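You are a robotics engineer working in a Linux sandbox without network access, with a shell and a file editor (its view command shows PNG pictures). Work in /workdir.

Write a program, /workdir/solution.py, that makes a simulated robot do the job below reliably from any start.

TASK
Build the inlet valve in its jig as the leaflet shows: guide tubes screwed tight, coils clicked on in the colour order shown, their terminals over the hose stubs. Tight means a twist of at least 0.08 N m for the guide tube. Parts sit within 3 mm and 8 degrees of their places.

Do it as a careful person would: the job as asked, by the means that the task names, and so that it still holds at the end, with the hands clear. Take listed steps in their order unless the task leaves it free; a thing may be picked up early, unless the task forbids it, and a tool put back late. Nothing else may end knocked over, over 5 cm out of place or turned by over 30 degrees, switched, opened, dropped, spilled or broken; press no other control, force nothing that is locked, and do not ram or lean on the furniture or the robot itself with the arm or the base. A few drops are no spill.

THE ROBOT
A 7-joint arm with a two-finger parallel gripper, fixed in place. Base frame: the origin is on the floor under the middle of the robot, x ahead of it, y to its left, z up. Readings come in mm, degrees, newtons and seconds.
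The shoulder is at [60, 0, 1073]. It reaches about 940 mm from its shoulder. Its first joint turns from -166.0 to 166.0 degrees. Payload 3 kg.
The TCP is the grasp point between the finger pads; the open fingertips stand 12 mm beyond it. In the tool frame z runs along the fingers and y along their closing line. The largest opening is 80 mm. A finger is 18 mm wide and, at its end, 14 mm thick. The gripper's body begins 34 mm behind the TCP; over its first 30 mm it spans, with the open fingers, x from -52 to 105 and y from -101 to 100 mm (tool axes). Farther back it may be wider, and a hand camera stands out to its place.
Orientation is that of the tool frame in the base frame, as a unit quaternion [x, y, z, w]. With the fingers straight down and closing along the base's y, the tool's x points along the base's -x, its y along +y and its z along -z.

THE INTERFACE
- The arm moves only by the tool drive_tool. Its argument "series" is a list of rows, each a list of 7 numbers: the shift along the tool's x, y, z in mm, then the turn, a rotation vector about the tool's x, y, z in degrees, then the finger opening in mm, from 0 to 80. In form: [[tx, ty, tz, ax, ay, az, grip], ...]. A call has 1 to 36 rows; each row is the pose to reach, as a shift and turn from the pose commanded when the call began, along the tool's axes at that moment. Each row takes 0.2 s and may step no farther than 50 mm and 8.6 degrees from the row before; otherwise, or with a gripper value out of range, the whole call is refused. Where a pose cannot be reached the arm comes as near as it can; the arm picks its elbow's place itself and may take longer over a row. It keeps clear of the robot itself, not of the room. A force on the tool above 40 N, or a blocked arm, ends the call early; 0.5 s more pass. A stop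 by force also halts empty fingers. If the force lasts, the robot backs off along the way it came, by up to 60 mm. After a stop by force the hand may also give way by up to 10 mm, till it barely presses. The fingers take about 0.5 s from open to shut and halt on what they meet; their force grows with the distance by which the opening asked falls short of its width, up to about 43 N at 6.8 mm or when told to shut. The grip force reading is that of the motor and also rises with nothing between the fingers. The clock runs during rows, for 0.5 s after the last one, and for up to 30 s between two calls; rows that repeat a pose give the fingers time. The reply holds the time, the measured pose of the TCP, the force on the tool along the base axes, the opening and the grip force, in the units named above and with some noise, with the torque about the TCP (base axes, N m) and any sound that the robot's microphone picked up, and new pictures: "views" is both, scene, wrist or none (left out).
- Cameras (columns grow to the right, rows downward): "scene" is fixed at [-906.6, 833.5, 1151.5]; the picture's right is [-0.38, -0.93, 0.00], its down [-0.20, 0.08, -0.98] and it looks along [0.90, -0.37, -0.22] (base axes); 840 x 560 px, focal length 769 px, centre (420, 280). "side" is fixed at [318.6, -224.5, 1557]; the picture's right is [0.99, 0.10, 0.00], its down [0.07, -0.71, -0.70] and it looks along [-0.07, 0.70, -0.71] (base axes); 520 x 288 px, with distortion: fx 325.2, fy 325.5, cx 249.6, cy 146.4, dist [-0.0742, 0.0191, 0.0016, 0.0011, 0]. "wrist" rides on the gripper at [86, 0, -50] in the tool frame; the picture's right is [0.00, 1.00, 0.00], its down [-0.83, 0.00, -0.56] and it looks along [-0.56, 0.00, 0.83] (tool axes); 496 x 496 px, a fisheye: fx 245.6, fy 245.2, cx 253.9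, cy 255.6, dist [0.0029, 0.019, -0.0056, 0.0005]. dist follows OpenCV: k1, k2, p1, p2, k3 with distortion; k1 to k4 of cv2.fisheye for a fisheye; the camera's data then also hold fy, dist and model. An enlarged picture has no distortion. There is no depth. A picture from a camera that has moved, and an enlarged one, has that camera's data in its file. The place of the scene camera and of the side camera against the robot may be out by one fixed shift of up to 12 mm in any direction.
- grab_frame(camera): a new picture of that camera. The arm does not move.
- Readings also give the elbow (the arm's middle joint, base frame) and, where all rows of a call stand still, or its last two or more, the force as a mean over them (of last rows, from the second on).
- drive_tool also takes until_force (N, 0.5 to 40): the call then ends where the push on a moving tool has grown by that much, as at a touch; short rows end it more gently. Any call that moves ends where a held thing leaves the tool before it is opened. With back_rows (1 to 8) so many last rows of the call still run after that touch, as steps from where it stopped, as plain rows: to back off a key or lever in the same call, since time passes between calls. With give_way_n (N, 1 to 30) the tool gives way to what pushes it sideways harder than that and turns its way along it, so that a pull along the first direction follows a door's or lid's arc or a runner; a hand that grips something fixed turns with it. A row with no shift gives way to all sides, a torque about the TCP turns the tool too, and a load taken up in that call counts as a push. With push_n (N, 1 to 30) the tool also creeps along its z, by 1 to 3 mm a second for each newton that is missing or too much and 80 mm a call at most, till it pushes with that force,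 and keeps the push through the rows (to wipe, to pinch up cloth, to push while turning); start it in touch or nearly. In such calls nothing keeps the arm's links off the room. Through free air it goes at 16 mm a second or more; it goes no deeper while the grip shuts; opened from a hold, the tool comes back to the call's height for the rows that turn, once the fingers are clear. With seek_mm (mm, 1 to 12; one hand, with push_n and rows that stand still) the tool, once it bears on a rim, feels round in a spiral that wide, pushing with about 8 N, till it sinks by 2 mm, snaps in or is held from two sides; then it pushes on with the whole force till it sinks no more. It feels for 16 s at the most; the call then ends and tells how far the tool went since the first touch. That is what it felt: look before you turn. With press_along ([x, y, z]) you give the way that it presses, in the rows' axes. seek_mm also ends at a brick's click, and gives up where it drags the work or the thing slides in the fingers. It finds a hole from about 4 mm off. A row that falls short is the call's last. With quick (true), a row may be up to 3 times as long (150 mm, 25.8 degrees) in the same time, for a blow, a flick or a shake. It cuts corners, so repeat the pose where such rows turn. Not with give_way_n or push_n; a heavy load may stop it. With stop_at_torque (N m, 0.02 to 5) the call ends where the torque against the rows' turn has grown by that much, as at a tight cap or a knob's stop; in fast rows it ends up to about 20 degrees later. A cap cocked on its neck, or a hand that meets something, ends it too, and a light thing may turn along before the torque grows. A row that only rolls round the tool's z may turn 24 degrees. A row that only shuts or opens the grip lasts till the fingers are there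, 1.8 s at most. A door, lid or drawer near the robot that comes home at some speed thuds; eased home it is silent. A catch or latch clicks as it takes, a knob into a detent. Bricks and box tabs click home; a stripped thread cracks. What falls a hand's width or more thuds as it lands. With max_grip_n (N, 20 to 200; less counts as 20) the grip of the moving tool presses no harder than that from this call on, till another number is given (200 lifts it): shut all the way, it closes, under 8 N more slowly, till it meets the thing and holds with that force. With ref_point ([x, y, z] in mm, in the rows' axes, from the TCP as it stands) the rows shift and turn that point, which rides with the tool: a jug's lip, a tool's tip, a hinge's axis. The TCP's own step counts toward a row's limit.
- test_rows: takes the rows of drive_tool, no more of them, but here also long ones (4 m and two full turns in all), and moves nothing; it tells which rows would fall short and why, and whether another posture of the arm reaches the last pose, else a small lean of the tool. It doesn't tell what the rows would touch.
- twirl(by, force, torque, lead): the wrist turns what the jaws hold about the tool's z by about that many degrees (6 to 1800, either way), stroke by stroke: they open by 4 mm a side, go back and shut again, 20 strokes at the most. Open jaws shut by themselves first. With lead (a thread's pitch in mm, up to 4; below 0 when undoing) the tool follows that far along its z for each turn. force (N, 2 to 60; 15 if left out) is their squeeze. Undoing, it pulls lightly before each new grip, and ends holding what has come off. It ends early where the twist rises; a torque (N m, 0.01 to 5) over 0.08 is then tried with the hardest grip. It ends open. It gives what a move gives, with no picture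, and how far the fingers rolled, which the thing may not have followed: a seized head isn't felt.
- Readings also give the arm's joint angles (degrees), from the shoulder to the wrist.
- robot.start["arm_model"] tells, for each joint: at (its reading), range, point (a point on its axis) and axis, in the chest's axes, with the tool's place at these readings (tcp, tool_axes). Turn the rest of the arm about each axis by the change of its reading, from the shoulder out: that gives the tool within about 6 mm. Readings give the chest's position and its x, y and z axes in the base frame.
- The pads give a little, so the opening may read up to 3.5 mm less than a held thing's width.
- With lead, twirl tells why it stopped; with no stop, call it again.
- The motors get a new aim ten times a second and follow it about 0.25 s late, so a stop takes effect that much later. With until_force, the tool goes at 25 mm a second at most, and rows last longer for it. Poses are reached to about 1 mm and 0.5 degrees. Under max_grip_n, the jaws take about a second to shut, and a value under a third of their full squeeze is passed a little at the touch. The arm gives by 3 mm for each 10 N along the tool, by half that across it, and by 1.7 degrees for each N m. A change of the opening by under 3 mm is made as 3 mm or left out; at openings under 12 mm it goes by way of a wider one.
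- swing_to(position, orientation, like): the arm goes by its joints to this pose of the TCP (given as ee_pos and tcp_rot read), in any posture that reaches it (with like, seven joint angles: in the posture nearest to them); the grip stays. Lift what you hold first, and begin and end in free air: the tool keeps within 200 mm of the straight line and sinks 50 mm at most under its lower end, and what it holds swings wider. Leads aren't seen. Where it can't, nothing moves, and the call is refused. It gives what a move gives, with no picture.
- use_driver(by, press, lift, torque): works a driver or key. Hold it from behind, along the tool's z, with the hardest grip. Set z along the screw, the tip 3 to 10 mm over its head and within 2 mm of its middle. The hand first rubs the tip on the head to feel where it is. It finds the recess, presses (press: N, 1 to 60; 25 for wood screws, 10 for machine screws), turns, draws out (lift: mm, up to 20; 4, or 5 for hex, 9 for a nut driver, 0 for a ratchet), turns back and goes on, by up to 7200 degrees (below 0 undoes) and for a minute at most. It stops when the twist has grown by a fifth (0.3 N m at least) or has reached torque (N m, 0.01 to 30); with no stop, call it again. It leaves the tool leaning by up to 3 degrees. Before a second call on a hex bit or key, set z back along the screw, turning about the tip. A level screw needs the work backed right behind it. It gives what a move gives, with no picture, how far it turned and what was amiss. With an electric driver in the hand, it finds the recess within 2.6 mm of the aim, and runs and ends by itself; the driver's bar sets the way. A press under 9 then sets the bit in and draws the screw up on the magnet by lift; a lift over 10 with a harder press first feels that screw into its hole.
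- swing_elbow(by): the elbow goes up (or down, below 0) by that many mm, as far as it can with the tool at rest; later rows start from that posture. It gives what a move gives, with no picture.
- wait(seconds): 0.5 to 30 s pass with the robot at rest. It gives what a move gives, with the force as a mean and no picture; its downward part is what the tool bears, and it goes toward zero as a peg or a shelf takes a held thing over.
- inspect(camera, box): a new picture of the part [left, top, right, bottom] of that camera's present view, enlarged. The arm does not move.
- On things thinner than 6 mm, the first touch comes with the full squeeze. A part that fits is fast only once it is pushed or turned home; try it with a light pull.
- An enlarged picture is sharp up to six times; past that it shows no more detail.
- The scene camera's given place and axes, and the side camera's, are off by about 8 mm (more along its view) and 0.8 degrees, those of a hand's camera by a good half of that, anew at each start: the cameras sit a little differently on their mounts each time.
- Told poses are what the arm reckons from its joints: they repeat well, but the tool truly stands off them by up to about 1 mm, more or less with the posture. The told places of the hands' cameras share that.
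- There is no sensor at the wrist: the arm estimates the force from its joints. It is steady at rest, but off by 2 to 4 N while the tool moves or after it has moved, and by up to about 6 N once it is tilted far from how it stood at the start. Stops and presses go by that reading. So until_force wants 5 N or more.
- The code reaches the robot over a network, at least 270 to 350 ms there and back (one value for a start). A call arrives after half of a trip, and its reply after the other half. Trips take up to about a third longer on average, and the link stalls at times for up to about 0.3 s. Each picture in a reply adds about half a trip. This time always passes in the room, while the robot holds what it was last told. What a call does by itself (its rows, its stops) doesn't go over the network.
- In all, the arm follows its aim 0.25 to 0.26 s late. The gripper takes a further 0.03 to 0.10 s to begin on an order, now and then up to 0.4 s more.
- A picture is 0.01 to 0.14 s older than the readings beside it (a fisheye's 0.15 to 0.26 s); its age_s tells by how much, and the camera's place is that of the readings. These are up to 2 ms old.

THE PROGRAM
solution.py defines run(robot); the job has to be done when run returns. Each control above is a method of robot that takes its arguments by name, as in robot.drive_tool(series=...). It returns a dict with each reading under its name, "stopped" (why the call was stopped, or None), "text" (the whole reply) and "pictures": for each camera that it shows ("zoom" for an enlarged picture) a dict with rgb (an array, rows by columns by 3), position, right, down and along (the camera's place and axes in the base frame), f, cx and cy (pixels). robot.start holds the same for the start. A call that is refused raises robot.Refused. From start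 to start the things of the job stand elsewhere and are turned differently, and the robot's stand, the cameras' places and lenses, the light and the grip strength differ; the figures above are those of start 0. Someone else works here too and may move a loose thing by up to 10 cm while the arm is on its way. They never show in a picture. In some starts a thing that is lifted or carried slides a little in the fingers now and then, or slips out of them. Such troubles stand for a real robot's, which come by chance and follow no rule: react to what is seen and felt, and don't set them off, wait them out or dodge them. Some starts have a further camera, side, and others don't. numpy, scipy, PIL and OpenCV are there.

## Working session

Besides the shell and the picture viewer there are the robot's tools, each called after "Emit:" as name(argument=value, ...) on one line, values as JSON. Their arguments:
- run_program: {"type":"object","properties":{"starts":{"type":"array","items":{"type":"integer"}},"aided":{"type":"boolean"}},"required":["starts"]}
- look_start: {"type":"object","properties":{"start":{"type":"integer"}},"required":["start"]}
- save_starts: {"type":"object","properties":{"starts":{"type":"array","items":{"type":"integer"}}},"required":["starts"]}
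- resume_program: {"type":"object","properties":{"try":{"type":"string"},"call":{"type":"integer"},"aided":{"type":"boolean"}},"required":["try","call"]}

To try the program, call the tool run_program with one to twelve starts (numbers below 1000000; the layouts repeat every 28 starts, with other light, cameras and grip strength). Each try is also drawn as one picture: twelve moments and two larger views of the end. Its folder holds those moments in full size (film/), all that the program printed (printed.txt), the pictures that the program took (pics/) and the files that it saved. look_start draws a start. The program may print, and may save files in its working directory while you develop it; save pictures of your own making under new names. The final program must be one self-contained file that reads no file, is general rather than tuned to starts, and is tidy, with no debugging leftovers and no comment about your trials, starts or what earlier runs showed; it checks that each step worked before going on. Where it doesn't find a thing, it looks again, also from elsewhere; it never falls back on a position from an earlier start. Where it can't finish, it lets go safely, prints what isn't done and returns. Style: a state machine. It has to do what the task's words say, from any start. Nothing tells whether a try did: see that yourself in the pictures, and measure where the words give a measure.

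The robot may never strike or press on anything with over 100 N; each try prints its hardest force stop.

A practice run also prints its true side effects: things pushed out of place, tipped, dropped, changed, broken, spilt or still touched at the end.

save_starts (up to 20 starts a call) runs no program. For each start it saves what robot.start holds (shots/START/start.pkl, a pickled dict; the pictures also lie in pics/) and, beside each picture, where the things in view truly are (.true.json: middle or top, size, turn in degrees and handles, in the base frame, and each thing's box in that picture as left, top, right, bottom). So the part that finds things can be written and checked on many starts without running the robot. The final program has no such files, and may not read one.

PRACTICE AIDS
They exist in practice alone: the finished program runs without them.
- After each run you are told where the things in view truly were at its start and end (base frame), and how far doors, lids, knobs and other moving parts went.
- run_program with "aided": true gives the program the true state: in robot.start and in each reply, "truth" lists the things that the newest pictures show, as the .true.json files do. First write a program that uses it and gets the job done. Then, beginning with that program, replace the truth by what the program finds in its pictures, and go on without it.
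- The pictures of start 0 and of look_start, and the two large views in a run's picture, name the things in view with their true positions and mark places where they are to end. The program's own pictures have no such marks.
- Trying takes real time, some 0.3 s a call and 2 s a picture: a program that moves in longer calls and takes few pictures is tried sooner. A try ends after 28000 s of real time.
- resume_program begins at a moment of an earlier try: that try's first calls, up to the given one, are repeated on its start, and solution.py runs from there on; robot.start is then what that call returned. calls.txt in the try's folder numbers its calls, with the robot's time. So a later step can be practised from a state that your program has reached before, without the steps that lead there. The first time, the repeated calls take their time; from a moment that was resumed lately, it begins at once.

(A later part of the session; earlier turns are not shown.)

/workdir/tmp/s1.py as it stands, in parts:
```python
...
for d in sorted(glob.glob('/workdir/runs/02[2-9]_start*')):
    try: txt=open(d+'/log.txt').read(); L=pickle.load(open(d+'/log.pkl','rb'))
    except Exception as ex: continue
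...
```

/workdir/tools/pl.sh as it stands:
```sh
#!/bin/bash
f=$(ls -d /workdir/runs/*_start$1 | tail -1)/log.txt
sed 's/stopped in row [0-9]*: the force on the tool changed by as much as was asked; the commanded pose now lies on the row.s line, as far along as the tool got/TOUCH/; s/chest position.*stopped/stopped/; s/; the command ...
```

Emit:
run_program(starts=[188,124,128,112,137,147], aided=true)

```text
start 188: the program ran to its end; ended at 1839 s after 888 calls; force stops 0; side effects: none; picture: runs/033_start188/film.png
truly, at the start (base frame, mm): diaphragm middle [337.0, 591.0, 764.0], turned -14.0 degrees; plunger middle [218.0, 426.0, 745.0], turned 138.0 degrees; diaphragm middle [121.0, 680.0, 764.0], turned -7.0 degrees; plunger middle [391.0, 637.0, 768.0], turned -82.0 degrees; diaphragm middle [76.0, 755.0, 764.0], turned -45.0 degrees; plunger middle [244.0, 778.0, 768.0], turned 16.0 degrees; inlet strainer middle [230.0, 711.0, 767.0], turned 11.0 degrees; guide tube middle [621.0, 405.0, 767.0], turned -25.0 degrees; red coil middle [533.0, 418.0, 769.0], turned -44.0 degrees; guide tube middle [307.0, 384.0, 767.0], turned -84.0 degrees; blue coil middle [413.0, 279.0, 769.0], turned -135.0 degrees; guide tube middle [310.0, 313.0, 753.0], turned -81.0 degrees; green coil middle [573.0, 343.0, 769.0], turned 63.0 degrees; inlet valve body middle [312.0, 524.0, 778.0], turned -45.0 degrees; inlet valve board middle [318.0, 530.0, 751.0], turned -45.0 degrees
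truly, at the end (base frame, mm): diaphragm middle [300.0, 547.0, 786.0], turned -3.0 degrees; plunger middle [371.0, 477.0, 802.0], turned -16.0 degrees; diaphragm middle [336.0, 513.0, 786.0], turned -25.0 degrees; plunger middle [300.0, 547.0, 802.0], turned -111.0 degrees; diaphragm middle [371.0, 477.0, 786.0], turned -29.0 degrees; plunger middle [335.0, 513.0, 802.0], turned 26.0 degrees; inlet strainer middle [265.0, 583.0, 801.0], turned -45.0 degrees; guide tube middle [336.0, 512.0, 808.0], turned -76.0 degrees; red coil middle [295.0, 542.0, 816.0], turned -45.0 degrees; guide tube middle [300.0, 548.0, 808.0], turned -120.0 degrees; blue coil middle [330.0, 507.0, 816.0], turned -45.0 degrees; guide tube middle [371.0, 477.0, 808.0], turned 28.0 degrees; green coil middle [366.0, 472.0, 816.0], turned -45.0 degrees; inlet valve body middle [312.0, 524.0, 778.0], turned -45.0 degrees; inlet valve board middle [318.0, 531.0, 751.0], turned -45.0 degrees; inlet valve leaflet middle [538.0, 732.0, 873.0], turned -61.0 degrees
truly, parts that move: orange gun brake knob turns from 0 (shut) to 180 (open) degrees: 0 at the start, 0 to 0 on the way, 0 at the end
real 1152 cpu 174 MB 483 pics 206 feels 2 not done 0 [] 0 ["GRASP: the diaphragm isn't where it was", 'RESTAGE: the arm finds no clear way', 'RESTAGE: the arm finds no clear way', 'RESTAGE: the arm finds no clear way'] 4

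start 124: the program ran to its end; ended at 2030 s after 963 calls; force stops 0; side effects: none; picture: runs/033_start124/film.png
truly, at the start (base frame, mm): diaphragm middle [423.0, 526.0, 764.0], turned -40.0 degrees; plunger middle [380.0, 485.0, 768.0], turned -114.0 degrees; diaphragm middle [481.0, 530.0, 764.0], turned 115.0 degrees; plunger middle [336.0, 366.0, 768.0], turned 55.0 degrees; diaphragm middle [571.0, 227.0, 764.0], turned 164.0 degrees; plunger middle [595.0, 498.0, 745.0], turned -89.0 degrees; inlet strainer middle [323.0, 252.0, 767.0], turned -106.0 degrees; guide tube middle [464.0, 3.0, 767.0], turned -106.0 degrees; red coil middle [333.0, -87.0, 769.0], turned -164.0 degrees; guide tube middle [425.0, -88.0, 767.0], turned -158.0 degrees; blue coil middle [518.0, 202.0, 769.0], turned 30.0 degrees; guide tube middle [548.0, 80.0, 767.0], turned -163.0 degrees; green coil middle [607.0, -108.0, 755.0], turned 117.0 degrees; inlet valve body middle [441.0, 200.0, 778.0], turned -90.0 degrees; inlet valve board middle [450.0, 200.0, 751.0], turned -90.0 degrees; inlet valve leaflet middle [712.0, 165.0, 873.0], turned -91.0 degrees
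truly, at the end (base frame, mm): diaphragm middle [450.0, 175.0, 786.0], turned -111.0 degrees; diaphragm middle [450.0, 125.0, 786.0], turned 30.0 degrees; diaphragm middle [450.0, 225.0, 786.0], turned 159.0 degrees; inlet strainer middle [450.0, 275.0, 801.0], turned -89.0 degrees; guide tube middle [450.0, 175.0, 808.0], turned 127.0 degrees; red coil middle [442.0, 225.0, 816.0], turned -90.0 degrees; guide tube middle [450.0, 125.0, 808.0], turned -95.0 degrees; blue coil middle [442.0, 175.0, 816.0], turned -90.0 degrees; guide tube middle [450.0, 225.0, 808.0], turned 114.0 degrees; green coil middle [442.0, 125.0, 816.0], turned -90.0 degrees; inlet valve body middle [441.0, 200.0, 778.0], turned -90.0 degrees; inlet valve board middle [450.0, 200.0, 751.0], turned -90.0 degrees; inlet valve leaflet middle [712.0, 165.0, 873.0], turned -91.0 degrees
truly, parts that move: orange gun brake knob turns from 0 (shut) to 180 (open) degrees: 0 at the start, 0 to 0 on the way, 0 at the end; orange gun hub turns from 0 (shut) to 360 (open) degrees: -0 at the start, -0 to -0 on the way, -0 at the end
real 1224 cpu 182 MB 536 pics 212 feels 1 not done 0 [] 0 ["VERIFY: the diaphragm on seat 1 doesn't sit right"] 1

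start 128: the program ran to its end; ended at 1955 s after 1112 calls; force stops 0; side effects: none; picture: runs/033_start128/film.png
truly, at the start (base frame, mm): diaphragm middle [352.0, 378.0, 750.0], turned -97.0 degrees; plunger middle [378.0, 501.0, 768.0], turned 139.0 degrees; diaphragm middle [425.0, 352.0, 764.0], turned -48.0 degrees; plunger middle [469.0, 485.0, 768.0], turned 93.0 degrees; diaphragm middle [567.0, 384.0, 764.0], turned 126.0 degrees; plunger middle [470.0, 392.0, 768.0], turned -90.0 degrees; inlet strainer middle [481.0, 333.0, 767.0], turned 113.0 degrees; guide tube middle [537.0, -111.0, 767.0], turned -28.0 degrees; red coil middle [381.0, 183.0, 769.0], turned -14.0 degrees; guide tube middle [587.0, 276.0, 767.0], turned -118.0 degrees; blue coil middle [458.0, -203.0, 756.0], turned -6.0 degrees; guide tube middle [557.0, 97.0, 767.0], turned -127.0 degrees; green coil middle [600.0, -97.0, 769.0], turned 68.0 degrees; inlet valve body middle [491.0, 200.0, 778.0], turned -90.0 degrees; inlet valve board middle [500.0, 200.0, 751.0], turned -90.0 degrees
truly, at the end (base frame, mm): diaphragm middle [500.0, 125.0, 786.0], turned -167.0 degrees; diaphragm middle [500.0, 225.0, 786.0], turned -61.0 degrees; diaphragm middle [500.0, 175.0, 786.0], turned 81.0 degrees; inlet strainer middle [500.0, 274.0, 801.0], turned 90.0 degrees; guide tube middle [500.0, 125.0, 808.0], turned 112.0 degrees; red coil middle [493.0, 225.0, 816.0], turned -90.0 degrees; guide tube middle [500.0, 225.0, 808.0], turned 127.0 degrees; blue coil middle [493.0, 175.0, 816.0], turned -90.0 degrees; guide tube middle [500.0, 175.0, 808.0], turned 143.0 degrees; green coil middle [493.0, 125.0, 816.0], turned -91.0 degrees; inlet valve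 body middle [491.0, 200.0, 778.0], turned -90.0 degrees; inlet valve board middle [500.0, 200.0, 751.0], turned -90.0 degrees; inlet valve leaflet middle [767.0, 197.0, 873.0], turned -91.0 degrees
truly, parts that move: orange gun brake knob turns from 0 (shut) to 180 (open) degrees: 0 at the start, 0 to 0 on the way, 0 at the end; orange gun hub turns from 0 (shut) to 360 (open) degrees: -0 at the start, -0 to -0 on the way, -0 at the end
real 1254 cpu 169 MB 450 pics 199 feels 1 not done 0 [] 0 ['RESTAGE: there is no place to set the coil down'] 2

start 112: the program ran to its end; ended at 1853 s after 845 calls; force stops 0; side effects: none; picture: runs/033_start112/film.png
truly, at the start (base frame, mm): diaphragm middle [391.0, 439.0, 764.0], turned 43.0 degrees; plunger middle [63.0, 595.0, 768.0], turned -82.0 degrees; diaphragm middle [178.0, 395.0, 764.0], turned -111.0 degrees; plunger middle [240.0, 552.0, 768.0], turned -30.0 degrees; diaphragm middle [183.0, 675.0, 764.0], turned 22.0 degrees; plunger middle [115.0, 457.0, 768.0], turned -166.0 degrees; inlet strainer middle [15.0, 715.0, 767.0], turned -97.0 degrees; guide tube middle [420.0, 194.0, 767.0], turned 8.0 degrees; red coil middle [320.0, 483.0, 769.0], turned 46.0 degrees; guide tube middle [189.0, 317.0, 759.0], turned -124.0 degrees; blue coil middle [267.0, 294.0, 769.0], turned 170.0 degrees; guide tube middle [361.0, 255.0, 767.0], turned -124.0 degrees; green coil middle [545.0, 209.0, 755.0], turned 59.0 degrees; inlet valve body middle [241.0, 453.0, 778.0], turned -45.0 degrees; inlet valve board middle [247.0, 460.0, 751.0], turned -45.0 degrees
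truly, at the end (base frame, mm): diaphragm middle [266.0, 442.0, 786.0], turned 58.0 degrees; diaphragm middle [231.0, 477.0, 786.0], turned -110.0 degrees; diaphragm middle [301.0, 407.0, 786.0], turned 36.0 degrees; inlet strainer middle [195.0, 512.0, 801.0], turned -44.0 degrees; guide tube middle [266.0, 442.0, 808.0], turned 37.0 degrees; red coil middle [225.0, 472.0, 816.0], turned -45.0 degrees; guide tube middle [301.0, 406.0, 808.0], turned -80.0 degrees; blue coil middle [260.0, 436.0, 816.0], turned -45.0 degrees; guide tube middle [230.0, 477.0, 808.0], turned -156.0 degrees; green coil middle [296.0, 401.0, 816.0], turned -44.0 degrees; inlet valve body middle [242.0, 453.0, 778.0], turned -45.0 degrees; inlet valve board middle [248.0, 460.0, 751.0], turned -45.0 degrees; inlet valve leaflet middle [430.0, 688.0, 873.0], turned -36.0 degrees
truly, parts that move: orange gun brake knob turns from 0 (shut) to 180 (open) degrees: 0 at the start, 0 to 0 on the way, 0 at the end; orange gun hub turns from 0 (shut) to 360 (open) degrees: -0 at the start, -0 to -0 on the way, -0 at the end
real 1166 cpu 179 MB 493 pics 198 feels 2 not done 0 [] 0 ["GRASP: the guide tube isn't where it was"] 1

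start 137: the program ran to its end; ended at 4729 s after 2461 calls; force stops 0; side effects: valve guide2 on the floor; picture: runs/033_start137/film.png
truly, at the start (base frame, mm): diaphragm middle [320.0, 619.0, 764.0], turned -139.0 degrees; plunger middle [69.0, 750.0, 768.0], turned -39.0 degrees; diaphragm middle [43.0, 534.0, 755.0], turned -115.0 degrees; plunger middle [122.0, 810.0, 768.0], turned 19.0 degrees; diaphragm middle [-136.0, 708.0, 750.0], turned 12.0 degrees; plunger middle [13.0, 634.0, 768.0], turned 142.0 degrees; inlet strainer middle [52.0, 595.0, 767.0], turned 164.0 degrees; guide tube middle [310.0, 503.0, 767.0], turned -3.0 degrees; red coil middle [278.0, 368.0, 769.0], turned -144.0 degrees; guide tube middle [170.0, 453.0, 767.0], turned -113.0 degrees; blue coil middle [389.0, 519.0, 769.0], turned -161.0 degrees; guide tube middle [344.0, 323.0, 758.0], turned -18.0 degrees; green coil middle [137.0, 728.0, 769.0], turned 17.0 degrees
truly, at the end (base frame, mm): diaphragm middle [125.0, 654.0, 786.0], turned -113.0 degrees; diaphragm middle [196.0, 584.0, 786.0], turned 6.0 degrees; plunger middle [196.0, 584.0, 802.0], turned 14.0 degrees; diaphragm middle [160.0, 619.0, 786.0], turned -28.0 degrees; plunger middle [124.0, 654.0, 802.0], turned 137.0 degrees; inlet strainer middle [89.0, 689.0, 801.0], turned 136.0 degrees; guide tube middle [160.0, 619.0, 808.0], turned -119.0 degrees; red coil middle [278.0, 368.0, 769.0], turned -144.0 degrees; guide tube middle [124.0, 654.0, 808.0], turned -112.0 degrees; blue coil middle [389.0, 519.0, 769.0], turned -161.0 degrees; guide tube middle [-57.0, 401.0, 13.0], turned 110.0 degrees; green coil middle [211.0, 665.0, 769.0], turned 17.0 degrees; inlet valve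 body middle [136.0, 630.0, 778.0], turned -45.0 degrees; inlet valve board middle [141.0, 636.0, 751.0], turned -45.0 degrees; inlet valve leaflet middle [373.0, 818.0, 873.0], turned -42.0 degrees
truly, parts that move: orange gun brake knob turns from 0 (shut) to 180 (open) degrees: 0 at the start, 0 to 0 on the way, 0 at the end; orange gun hub turns from 0 (shut) to 360 (open) degrees: -0 at the start, -0 to -0 on the way, -0 at the end
real 2788 cpu 781 MB 529 pics 724 feels 0 not done 4 ['Not done: guide tube on seat 3'] 0 ['SURVEY: no guide tube is in sight', 'SURVEY: no guide tube is in sight', 'SURVEY: no guide tube is in sight'] 5

start 147: the program ran to its end; ended at 2015 s after 974 calls; force stops 0; side effects: none; picture: runs/033_start147/film.png
truly, at the start (base frame, mm): diaphragm middle [86.0, 599.0, 764.0], turned -105.0 degrees; plunger middle [33.0, 747.0, 768.0], turned 59.0 degrees; diaphragm middle [397.0, 560.0, 764.0], turned -48.0 degrees; plunger middle [334.0, 626.0, 768.0], turned 7.0 degrees; diaphragm middle [317.0, 682.0, 764.0], turned 58.0 degrees; plunger middle [128.0, 559.0, 768.0], turned -48.0 degrees; inlet strainer middle [260.0, 676.0, 767.0], turned -107.0 degrees; guide tube middle [271.0, 374.0, 761.0], turned -117.0 degrees; red coil middle [406.0, 347.0, 769.0], turned 91.0 degrees; guide tube middle [609.0, 382.0, 759.0], turned -48.0 degrees; blue coil middle [370.0, 241.0, 756.0], turned -50.0 degrees; guide tube middle [562.0, 478.0, 761.0], turned 52.0 degrees; green coil middle [458.0, 524.0, 769.0], turned 148.0 degrees
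truly, at the end (base frame, mm): diaphragm middle [336.0, 513.0, 786.0], turned -134.0 degrees; plunger middle [336.0, 513.0, 802.0], turned 31.0 degrees; diaphragm middle [265.0, 583.0, 786.0], turned -41.0 degrees; diaphragm middle [301.0, 548.0, 786.0], turned 89.0 degrees; plunger middle [301.0, 548.0, 802.0], turned -57.0 degrees; inlet strainer middle [230.0, 618.0, 801.0], turned 136.0 degrees; guide tube middle [265.0, 583.0, 808.0], turned -144.0 degrees; red coil middle [260.0, 578.0, 816.0], turned -45.0 degrees; guide tube middle [336.0, 512.0, 808.0], turned -13.0 degrees; blue coil middle [295.0, 542.0, 816.0], turned -45.0 degrees; guide tube middle [301.0, 548.0, 808.0], turned 18.0 degrees; green coil middle [331.0, 507.0, 816.0], turned -45.0 degrees; inlet valve body middle [277.0, 559.0, 778.0], turned -45.0 degrees; inlet valve board middle [283.0, 566.0, 751.0], turned -45.0 degrees; inlet valve leaflet middle [431.0, 825.0, 873.0], turned -39.0 degrees
truly, parts that move: orange gun brake knob turns from 0 (shut) to 180 (open) degrees: 0 at the start, 0 to 0 on the way, 0 at the end; orange gun hub turns from 0 (shut) to 360 (open) degrees: -0 at the start, -0 to -0 on the way, -0 at the end
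real 1248 cpu 189 MB 475 pics 224 feels 0 not done 0 [] 0 ['slid', 'slid', "RESTAGE: the guide tube isn't where it was", 'RESTAGE: there is no place to set the guide tube down', 'slid'] 6
```

```bash
cd /workdir; W=210 tools/pl.sh 137 | sed -n '/Done: guide tube on seat 2/,$p' | head -40; echo; W=210 tools/pl.sh 137 | grep -n "guide tube" | head -20
```

```text
Done: guide tube on seat 2
[1294] RESTAGE guide tube [365.  -80.1   4.2] tilt 81 lean 17 w 15 to tilt 0 open 29 (real 793)
   refit 2 [ 0.2  -0.32 -0.07] 0.4 [0.45 0.53] #149
   in hand -0.2 -0.0 sup 0.7 open 14.3 #150
      [1338] stop: TOUCH | heard None F [-0.4 -2.5  5.6] at [ 154.1 -115.    47.4] open 14.3 {}
   locate  guide tube [ 160.1 -108.1   27.1] -> True [ 159.4 -108.7   27.1] tilt 0 sup [0.39, 0.46] #153
[1357] GRASP guide tube [ 159.4 -108.7   27.1] tilt 0 lean 0 w 15 open 29 (real 827)
   refit 2 [-0.36  0.02 -0.35] 0.0 [0.74 0.67] #155
      [1384] stop: the held thing left the tool | heard thud F [-0.5 -0.9 -2.4] at [ 168.1 -124.3  151.2] open 0.0 {}
INSERT: the part slipped out of the fingers
[1384] RECOVER  (real 837)
      [1387] stop: None | heard thud F [ 0.1 -2.2 -0.5] at [ 168.2 -124.7  196. ] open 0.0 {}
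   locate  guide tube [ 168.3 -124.2   27.1] -> False  tilt 0 sup [0.08] #157
[1396] SURVEY  (real 844)
  sweep 1 [ 168.31 -124.19    0.  ] () [('guide tube', None, 1)]
   locate  guide tube [ 327.7 -108.5   12. ] -> False  tilt 102 sup [0.27, 0.15] #163
   locate  guide tube [ 321.1 -129.3   12.5] -> False  tilt 100 sup [0.11] #165
   locate  guide tube [ 266.8 -102.9   12.1] -> False  tilt 105 sup [0.17] #167
  sweep 10 [-344.  -92.    0.] () [('guide tube', None, 1)]
   locate  guide tube [ 332.8 -103.6   10.8] -> False  tilt 100 sup [0.19] #189
   locate  guide tube [289.6  90.4  25.4] -> False  tilt 3 sup [0.2, 0.16] #192
   locate  guide tube [-326.3 -102.5   10.6] -> False  tilt 104 sup [0.15] #194
   locate  guide tube [-437.8 -153.8   12.9] -> False  tilt 3 sup [0.1] #196
   locate  guide tube [-426.5 -157.    -0.7] -> False  tilt 102 sup [0.13] #198
   locate  guide tube [33.7 71.9 12.5] -> False  tilt 104 sup [0.2, 0.2] #201
   locate  guide tube [ 446.2 -161.4   -1.9] -> False  tilt 102 sup [0.18] #203
   locate  guide tube [24.9 69.1 14. ] -> False  tilt 104 sup [0.2, 0.01] #206
  sweep 3 [-80.  -5.   0.] (True,) [('guide tube', None, 1)]
   locate  guide tube [76.5  0.8 37.8] -> False  tilt 6 sup [0.0] #217
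   locate  guide tube [-75.9  -3.3  45.7] -> False  tilt 23 sup [0.06] #219
   locate  guide tube [ 49.4 -23.7   6.2] -> False  tilt 107 sup [0.0] #221
   locate  guide tube [74.3  1.2 49.8] -> False  tilt 4 sup [0.0] #223
   locate  guide tube [ 58.4 -23.2   5.1] -> False  tilt 70 sup [0.0] #225
   locate  guide tube [78.8 -8.4 37.7] -> False  tilt 43 sup [0.0] #227
  sweep 2 [-270.    0.    0.] (True,) [('guide tube', None, 1)]
   locate  guide tube [-111.8    4.4   54.1] -> False  tilt 24 sup [0.0] #235
   locate  guide tube [-161.9    6.5   30.4] -> False  tilt 21 sup [0.19] #237
   locate  guide tube [-173.9   -1.3   16.4] -> False  tilt 87 sup [0.11] #239
   locate  guide tube [-136.3    1.7   11.5] -> False  tilt 114 sup [0.1] #241
   locate  guide tube [-165.7   -8.9   25.5] -> False  tilt 40 sup [0.13] #243

6:  sweep 10 [-344.  -92.    0.] () [('coil', 'red', 1), ('coil', 'blue', 1), ('coil', 'green', 1), ('strainer', 'yellow', 1), ('guide tube', None, 3), ('diaphragm', None, 3), ('plunger', None, 3)]
11:   locate  guide tube [ 149.3 -110.    12. ] -> True [ 149.4 -109.9   12.6] tilt 103 sup [0.57] #46
12:   locate  guide tube [365.4 -81.6   5.2] -> True [365.  -80.1   4.2] tilt 81 sup [0.5, 0.49] #49
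13:   locate  guide tube [215.4  23.2  12.2] -> True [213.4  23.1  12.6] tilt 102 sup [0.55] #51
112:[890] RESTAGE guide tube [ 149.4 -109.9   12.6] tilt 103 lean 25 w 15 to tilt 0 open 29 (real 530)
116:   locate  guide tube [ 120.  -108.3   27.1] -> True [ 119.7 -109.    27.1] tilt 0 sup [0.51] #128
117:[952] GRASP guide tube [ 119.7 -109.    27.1] tilt 0 lean 0 w 15 open 29 (real 562)
127:Done: guide tube on seat 1
128:[1094] RESTAGE guide tube [213.4  23.1  12.6] tilt 102 lean 30 w 15 to tilt 0 open 29 (real 670)
132:   locate  guide tube [ 120.3 -107.8   27.1] -> True [ 120.1 -107.9   27.1] tilt 0 sup [0.45] #140
133:[1152] GRASP guide tube [ 120.1 -107.9   27.1] tilt 0 lean 0 w 15 open 29 (real 699)
142:Done: guide tube on seat 2
143:[1294] RESTAGE guide tube [365.  -80.1   4.2] tilt 81 lean 17 w 15 to tilt 0 open 29 (real 793)
147:   locate  guide tube [ 160.1 -108.1   27.1] -> True [ 159.4 -108.7   27.1] tilt 0 sup [0.39, 0.46] #153
148:[1357] GRASP guide tube [ 159.4 -108.7   27.1] tilt 0 lean 0 w 15 open 29 (real 827)
154:   locate  guide tube [ 168.3 -124.2   27.1] -> False  tilt 0 sup [0.08] #157
156:  sweep 1 [ 168.31 -124.19    0.  ] () [('guide tube', None, 1)]
157:   locate  guide tube [ 327.7 -108.5   12. ] -> False  tilt 102 sup [0.27, 0.15] #163
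158:   locate  guide tube [ 321.1 -129.3   12.5] -> False  tilt 100 sup [0.11] #165
159:   locate  guide tube [ 266.8 -102.9   12.1] -> False  tilt 105 sup [0.17] #167
```

```bash
cd /workdir; for s in 128 147; do echo == $s; W=200 tools/pl.sh $s | grep -B22 -A10 "there is no place"; done; echo; W=260 tools/pl.sh 188 | grep -A1 -E "swing refused" | head -30
```

```text
== 128
   swing refused [  6.  -8.  -9. 163. 103.  -4. -97.] -> [  35.  -23.  -41.  155.  136.  -23. -139.] [ 373. -106.  950.] it found no way there; nothing moved
   swing refused [  6.  -8.  -9. 163. 103.  -4. -97.] -> [  35.  -23.  -41.  155.  136.  -23. -139.] [ 373. -106.  950.] it found no way there; nothing moved
   swing refused [  6.  -8.  -9. 163. 103.  -4. -97.] -> [  35.  -23.  -41.  155.  136.  -23. -139.] [ 373. -106.  950.] it found no way there; nothing moved
   swing refused [  6.  -8.  -9. 163. 103.  -4. -97.] -> [  35.  -23.  -41.  155.  136.  -23. -139.] [ 373. -106.  950.] it found no way there; nothing moved
   swing refused [  6.  -8.  -9. 163. 103.  -4. -97.] -> [  35.  -23.  -41.  155.  136.  -23. -139.] [ 373. -106.  950.] it found no way there; nothing moved
   swing refused [  6.  -8.  -9. 163. 103.  -4. -97.] -> [  35.  -23.  -41.  155.  136.  -23. -139.] [ 373. -106.  950.] it found no way there; nothing moved
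   swing refused [  6.  -8.  -9. 163. 103.  -4. -97.] -> [  35.  -23.  -41.  155.  136.  -23. -139.] [ 373. -106.  950.] it found no way there; nothing moved
   swing refused [  6.  -8.  -9. 163. 103.  -4. -97.] -> [  35.  -23.  -41.  155.  136.  -23. -139.] [ 373. -106.  950.] it found no way there; nothing moved
   swing refused [  6.  -8.  -9. 163. 103.  -4. -97.] -> [  35.  -23.  -41.  155.  136.  -23. -139.] [ 373. -106.  950.] it found no way there; nothing moved
   swing refused [  6.  -8.  -9. 163. 103.  -4. -97.] -> [  35.  -23.  -41.  155.  136.  -23. -139.] [ 373. -106.  950.] it found no way there; nothing moved
   swing refused [  6.  -8.  -9. 163. 103.  -4. -97.] -> [  35.  -23.  -41.  155.  136.  -23. -139.] [ 373. -106.  950.] it found no way there; nothing moved
   swing refused [  6.  -8.  -9. 163. 103.  -4. -97.] -> [  35.  -23.  -41.  155.  136.  -23. -139.] [ 373. -106.  950.] it found no way there; nothing moved
   swing refused [  6.  -8.  -9. 163. 103.  -4. -97.] -> [  35.  -23.  -41.  155.  136.  -23. -139.] [ 373. -106.  950.] it found no way there; nothing moved
   swing refused [  6.  -8.  -9. 163. 103.  -4. -97.] -> [  35.  -23.  -41.  155.  136.  -23. -139.] [ 373. -106.  950.] it found no way there; nothing moved
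   swing refused [  6.  -8.  -9. 163. 103.  -4. -97.] -> [  35.  -23.  -41.  155.  136.  -23. -139.] [ 373. -106.  950.] it found no way there; nothing moved
   swing refused [  6.  -8.  -9. 163. 103.  -4. -97.] -> [  35.  -23.  -41.  155.  136.  -23. -139.] [ 373. -106.  950.] it found no way there; nothing moved
   swing refused [  6.  -8.  -9. 163. 103.  -4. -97.] -> [  35.  -23.  -41.  155.  136.  -23. -139.] [ 373. -106.  950.] it found no way there; nothing moved
   swing refused [  6.  -8.  -9. 163. 103.  -4. -97.] -> [  35.  -23.  -41.  155.  136.  -23. -139.] [ 373. -106.  950.] it found no way there; nothing moved
   swing refused [  6.  -8.  -9. 163. 103.  -4. -97.] -> [  35.  -23.  -41.  155.  136.  -23. -139.] [ 373. -106.  950.] it found no way there; nothing moved
   swing refused [  6.  -8.  -9. 163. 103.  -4. -97.] -> [  35.  -23.  -41.  155.  136.  -23. -139.] [ 373. -106.  950.] it found no way there; nothing moved
   swing refused [  6.  -8.  -9. 163. 103.  -4. -97.] -> [  35.  -23.  -41.  155.  136.  -23. -139.] [ 373. -106.  950.] it found no way there; nothing moved
   swing refused [  6.  -8.  -9. 163. 103.  -4. -97.] -> [  35.  -23.  -41.  155.  136.  -23. -139.] [ 373. -106.  950.] it found no way there; nothing moved
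RESTAGE: there is no place to set the coil down
[1550] RECOVER  (real 1045)
   swing refused [-35. -28.  30. 174.  61.  13. -53.] -> [ 17.  22. -15. 144.   1.  -9.  14.] [591.   2. 830.] it found no way there; nothing moved
   in hand -0.3 0.0 sup 0.68 open 31.9 #166
      [1661] stop: TOUCH | heard None F [ 0.1 -1.5  0.5] at [197.2  90.6  26.7] open 31.9 {}
   locate blue coil [199.6 104.2  22.4] -> True [199.4 104.3  22.4] tilt 90 sup [0.53] #168
[1675] RESTAGE coil [199.4 104.3  22.4] tilt 90 lean 24 w 33 to tilt 0 open 47 (real 1074)
   refit 2 [-0.46 -0.55  0.33] 0.9 [0.65 0.69] #170
   in hand -0.2 -0.0 sup 0.68 open 31.9 #171
      [1718] stop: TOUCH | heard None F [-0.1 -4.4  1.1] at [-122.9 -111.7   29.9] open 31.9 {}
   locate blue coil [-120.5 -107.7   15.5] -> True [-120.3 -107.7   15.5] tilt 0 sup [0.61] #173
== 147
      [1122] stop: TOUCH | heard None F [ 1.7 -1.1  3.2] at [330.5 -82.7  43.7] open 14.1 {}
   locate  guide tube [320.2 -79.9  27.1] -> True [319.9 -79.7  27.1] tilt 0 sup [0.6] #143
[1136] GRASP guide tube [319.9 -79.7  27.1] tilt 0 lean 0 w 15 open 29 (real 695)
   refit 2 [-0.18  0.06 -0.54] 0.0 [0.71 0.77] #145
   body [-0.09 -0.13 -0.35] 0.03 0.63 2 #147
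   in hand -0.2 -0.0 sup 0.57 open 14.6 #148
   inserted [-0.09 -0.11  4.77] F [1.4, -1.7, 7.3]
[1181] TIGHTEN  (real 721)
      [1256] stop: the twist at the wrist rose to the torque asked for | heard None F [0.2 0.3 0.1] at [25.9  0.3 70.5] open 24.5 {'fingers rolled': 362.0, 'strokes': 4}
   body [ 0.32 -0.18  0.05] 0.33 0.5 2 #150
   misfit [0.4 0.3] [ 0.3  -0.05  0.17] [ 0.1 -0.2 -0.2] 2 sup 0.73 credit 0.73
Done: guide tube on seat 2
[1268] RESTAGE guide tube [360.8 100.    5.2] tilt 77 lean 11 w 15 to tilt 0 open 29 (real 793)
   refit 2 [ 6.43 -3.99 -0.33] 2.3 [0.24 0.2 ] #152
RESTAGE: the guide tube isn't where it was
[1286] RECOVER  (real 799)
   locate  guide tube [360.8 100.    5.2] -> False  tilt 77 sup [0.2, 0.2] #155
[1302] SURVEY  (real 807)
  sweep 1 [360.82  99.96   0.  ] () [('guide tube', None, 1)]
   locate  guide tube [428.6  77.1  -2.1] -> True [429.7  76.7  -1.4] tilt 102 sup [0.51] #160
[1332] RESTAGE guide tube [429.7  76.7  -1.4] tilt 102 lean 36 w 15 to tilt 6 open 29 (real 827)
   refit 2 [ 0.16 -0.02  0.53] 0.0 [0.59 0.68] #162
RESTAGE: there is no place to set the guide tube down
[1360] RECOVER  (real 837)
   in hand 0.6 0.0 sup 0.51 open 14.2 #163
      [1374] stop: TOUCH | heard None F [ 1.2 -1.9  3.1] at [302.6  86.9  16.9] open 14.2 {}
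   locate  guide tube [319.7 103.6  12.6] -> True [319.  105.4  12.6] tilt 102 sup [0.6] #165
[1386] RESTAGE guide tube [319.  105.4  12.6] tilt 102 lean 24 w 15 to tilt 0 open 29 (real 855)
   refit 2 [-0.05  0.35 -0.13] 0.2 [0.64 0.69] #167
   in hand -0.2 0.0 sup 0.89 open 14.1 #168
      [1425] stop: TOUCH | heard None F [ 1.8 -0.8  2.3] at [329.9 101.3  47.1] open 14.1 {}
   locate  guide tube [320.  103.9  27.1] -> True [319.6 104.2  27.1] tilt 0 sup [0.61] #170
[1437] GRASP guide tube [319.6 104.2  27.1] tilt 0 lean 0 w 15 open 29 (real 878)

   swing refused [ 57.  15.   5. 124.  -2.  41. -27.] -> [126.  31. -38. 139. 130.   1. -83.] [201. 408. 798.] it found no way there; nothing moved
   swing refused [ 57.  15.   5. 124.  -2.  41. -27.] -> [126.  31. -38. 139. 130.   1. -83.] [201. 408. 798.] it found no way there; nothing moved
   swing refused [ 56.   6.   6. 125.  -1.  48. -28.] -> [126.  31. -38. 139. 130.   1. -83.] [201. 408. 798.] it found no way there; nothing moved
RESTAGE: the arm finds no clear way
--
   swing refused [131.  30. -60. 147.  20.  39.  77.] -> [154.  40. -80. 151.  29.  40.  95.] [277. 326. 860.] it found no way there; nothing moved
   swing refused [131.  30. -60. 147.  20.  39.  77.] -> [134.  39. -61. 146.  26.  31.  99.] [286. 341. 800.] it found no way there; nothing moved
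   swing refused [150.  11. -84. 152.  -7.  45.  95.] -> [134.  39. -61. 146.  26.  31.  99.] [286. 341. 800.] it found no way there; nothing moved
RESTAGE: the arm finds no clear way
--
   swing refused [130.  30. -61. 148.  21.  39.  77.] -> [154.  40. -80. 151.  29.  39.  95.] [276. 327. 860.] it found no way there; nothing moved
   swing refused [130.  30. -61. 148.  21.  39.  77.] -> [135.  39. -61. 147.  27.  30.  99.] [286. 342. 800.] it found no way there; nothing moved
   swing refused [152.  19. -86. 152.   5.  45.  86.] -> [135.  39. -61. 147.  27.  30.  99.] [286. 342. 800.] it found no way there; nothing moved
RESTAGE: the arm finds no clear way
--
   swing refused [  53.   -2.    8.  156.  -62.   38. -196.] -> [ 90.  26.  -0. 136. -89.  71. -19.] [230. 453. 839.] it found no way there; nothing moved
   swing refused [  53.   -2.    8.  156.  -62.   38. -196.] -> [ 90.  26.  -0. 136. -89.  71. -19.] [230. 453. 839.] it found no way there; nothing moved
   swing refused [  53.   -2.    8.  156.  -62.   38. -196.] -> [ 92.  14.  -2. 143. -86.  72. -25.] [224. 436. 899.] it found no way there; nothing moved
   swing refused [  54.   -4.    8.  150.    1.   34. -186.] -> [ 90.  26.  -0. 136. -89.  71. -19.] [230. 453. 839.] it found no way there; nothing moved
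   swing refused [  54.   -4.    8.  150.    1.   34. -186.] -> [106.  29. -13. 131. -81.  67. -22.] [202. 481. 839.] it found no way there; nothing moved
   in hand -0.6 0.0 sup 0.71 open 13.9 #164
```

```bash
cd /workdir; for f in runs/0[123]*/log.txt; do grep -q "DROP" $f && continue; awk -v f=$f '/RESTAGE |GRASP |CLEAR /{last=$0} /left the tool/{print f; print "   " substr(last,1,90); sub(/.*heard/,"heard"); print "   " substr($0,1,90); want=1; next} want&&/locate.*True/{print "   " substr($0,1,110); want=0}' $f; done | sed 's/runs\///; s/\/log.txt//' | head -150
```

```text
024_start60
   [607] GRASP diaphragm [-204.8 -116.3    9.5] tilt 0 lean 0 w 15 (real 324)
   heard None F [11.2 -3.7  1.3] at [-36.7 -36.5 112.9] open 0.0 {}
      locate  diaphragm [-78.3 -45.8  10.2] -> True [-77.7 -45.8   9.5] tilt 0 sup [0.56] #108
025_start63
   [489] GRASP diaphragm [85.1 77.1  9.5] tilt 0 lean 0 w 15 (real 889)
   heard thud F [-4.5  1.5 -2.8] at [ 9.9 23.1 96.9] open 0.0 {}
      locate  diaphragm [33.  37.5 10.2] -> True [30.1 33.4 10.4] tilt 6 sup [0.72, 0.72] #84
025_start63
   [1768] GRASP coil [241.1 -67.8  15.5] tilt 0 lean 0 w 33 (real 1673)
   heard None F [-3.   1.9 -2. ] at [186.6 -47.4  98.2] open 0.0 {}
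      locate red coil [186.2 -40.6  15.5] -> True [196.8 -44.1  15.5] tilt 0 sup [0.45, 0.42] #182
028_start101
   [686] RESTAGE plunger [-366.   -20.1   -9. ] tilt 90 lean 20 w 10 to tilt 90 PINCH open 24
   heard None F [-0.3  1.7 -0.2] at [-242.4 -103.7   66.8] open 0.0 {}
      locate  plunger [-240.9 -106.3    5. ] -> True [-245.  -103.4    5. ] tilt 90 sup [0.65] #107
028_start101
   [1562] RESTAGE coil [292.1 172.2   2.5] tilt 90 lean 30 w 31 to tilt 90 open 45 (real 1077
   heard None F [ 0.8  0.8 -3.3] at [329.9 105.7  78.8] open 0.0 {}
      locate blue coil [317.1 106.1  22.4] -> True [316.7 108.3  22.4] tilt 90 sup [0.5] #168
028_start94
   [1005] GRASP guide tube [  80.7 -108.4   27.1] tilt 0 lean 0 w 15 open 29 (real 667)
   heard None F [ 1.4 -0.3  0.5] at [  80.7 -108.6   91.4] open 0.0 {}
      locate  guide tube [  80.9 -108.5   27.1] -> True [  80.1 -108.6   27.1] tilt 0 sup [0.67] #130
029_start100
   [334] GRASP strainer [-132.9  -18.6   13.2] tilt 0 lean 0 w 4 open 18 (real 251)
   heard None F [-0.2  0.8  0. ] at [-84.4  -5.2  99.5] open 0.0 {}
      locate  guide tube [-76.   87.1  12.6] -> True [-74.8  88.5  12.6] tilt 102 sup [0.49] #68
029_start100
   [1249] GRASP plunger [-319.6 -108.3   14. ] tilt 0 lean 0 w 10 open 24 (real 725)
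   heard None F [ 8.1 -7.2  6.6] at [-247.8  -55.3   96.4] open 0.0 {}
      locate  plunger [-289.4  -86.2   13.9] -> True [-289.8  -86.2   14. ] tilt 0 sup [0.84] #175
029_start110
   [797] GRASP plunger [-94.9  51.   14. ] tilt 0 lean 0 w 10 open 24 (real 462)
   heard None F [-0.9  0.3 -1.3] at [-95.   50.6  70.2] open 0.0 {}
      locate  plunger [-95.   50.5  14. ] -> True [-94.5  51.2  14. ] tilt 0 sup [0.68] #117
030_start111
   [896] RESTAGE plunger [-120.3  104.2    5. ] tilt 90 lean 24 w 10 to tilt 0 open 24 (real 
   heard None F [ 0.7  0.2 -1. ] at [ -87.  -116.    47.9] open 0.0 {}
      locate  plunger [ -80.1 -107.6   14. ] -> True [ -79.7 -108.1   14. ] tilt 0 sup [0.72] #130
030_start111
   [1672] GRASP coil [ 57.5 100.1  15.5] tilt 0 lean 0 w 33 open 47 (real 1036)
   heard None F [ 0.1  0.6 -0.5] at [ 58.7 106.6  78.4] open 0.0 {}
      locate red coil [57.3 99.9 15.5] -> True [67.2 99.2 15.5] tilt 0 sup [0.7, 0.67] #189
032_start166
   [1574] GRASP coil [199.7  69.9  15.5] tilt 0 lean 0 w 33 open 47 (real 975)
   heard None F [-1.9  1.6  3.2] at [179.9  58.8  87.4] open 0.0 {}
      locate blue coil [179.5  65.6  15.5] -> True [185.7  67.3  15.5] tilt 0 sup [0.59] #170
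032_start166
   [1688] RESTAGE coil [263.7 174.    2.5] tilt 90 lean 18 w 31 to tilt 90 open 45 (real 1034
   heard None F [-1.5  0.7  1.2] at [257.1 175.4  70. ] open 0.0 {}
      locate green coil [246.  215.1   1.1] -> True [246.4 215.1   1.5] tilt 180 sup [0.63] #185
032_start166
   [1749] RESTAGE coil [246.4 215.1   1.5] tilt 180 lean 6 w 33 to tilt 105 open 47 (real 105
   heard None F [-0.2  1.1  0.8] at [244.6 214.5  62.2] open 0.0 {}
      locate green coil [246.4 215.3   1.5] -> True [247.6 228.2   1.5] tilt 180 sup [0.67] #188
033_start128
   [1348] GRASP coil [  16.9 -118.9   15.5] tilt 0 lean 0 w 33 open 47 (real 840)
   heard None F [-0.6 -0.3 -1.4] at [   9.9 -117.9   79. ] open 0.0 {}
      locate red coil [  16.8 -119.7   15.5] -> True [  18.1 -118.2   15.5] tilt 0 sup [0.65] #151
033_start137
   [783] RESTAGE plunger [-135.1  109.7   14. ] tilt 0 lean 6 w 10 to tilt 0 open 24 (real 47
   heard None F [ 0.6 -1.8  2.9] at [ 80.  103.5  41.6] open 0.0 {}
      locate  plunger [ 79.5 104.9  14. ] -> True [ 79.8 103.9  14. ] tilt 0 sup [0.77] #116
033_start137
   [1357] GRASP guide tube [ 159.4 -108.7   27.1] tilt 0 lean 0 w 15 open 29 (real 827)
   heard thud F [-0.5 -0.9 -2.4] at [ 168.1 -124.3  151.2] open 0.0 {}
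033_start147
   [1828] GRASP coil [154.1  94.1  15.5] tilt 0 lean 0 w 33 open 47 (real 1134)
   heard None F [ 1.  -0.7 -0.4] at [155.4  86.4  78.3] open 0.0 {}
      locate green coil [153.6  93.4  15.5] -> True [157.8  94.1  15.5] tilt 0 sup [0.61] #205
```

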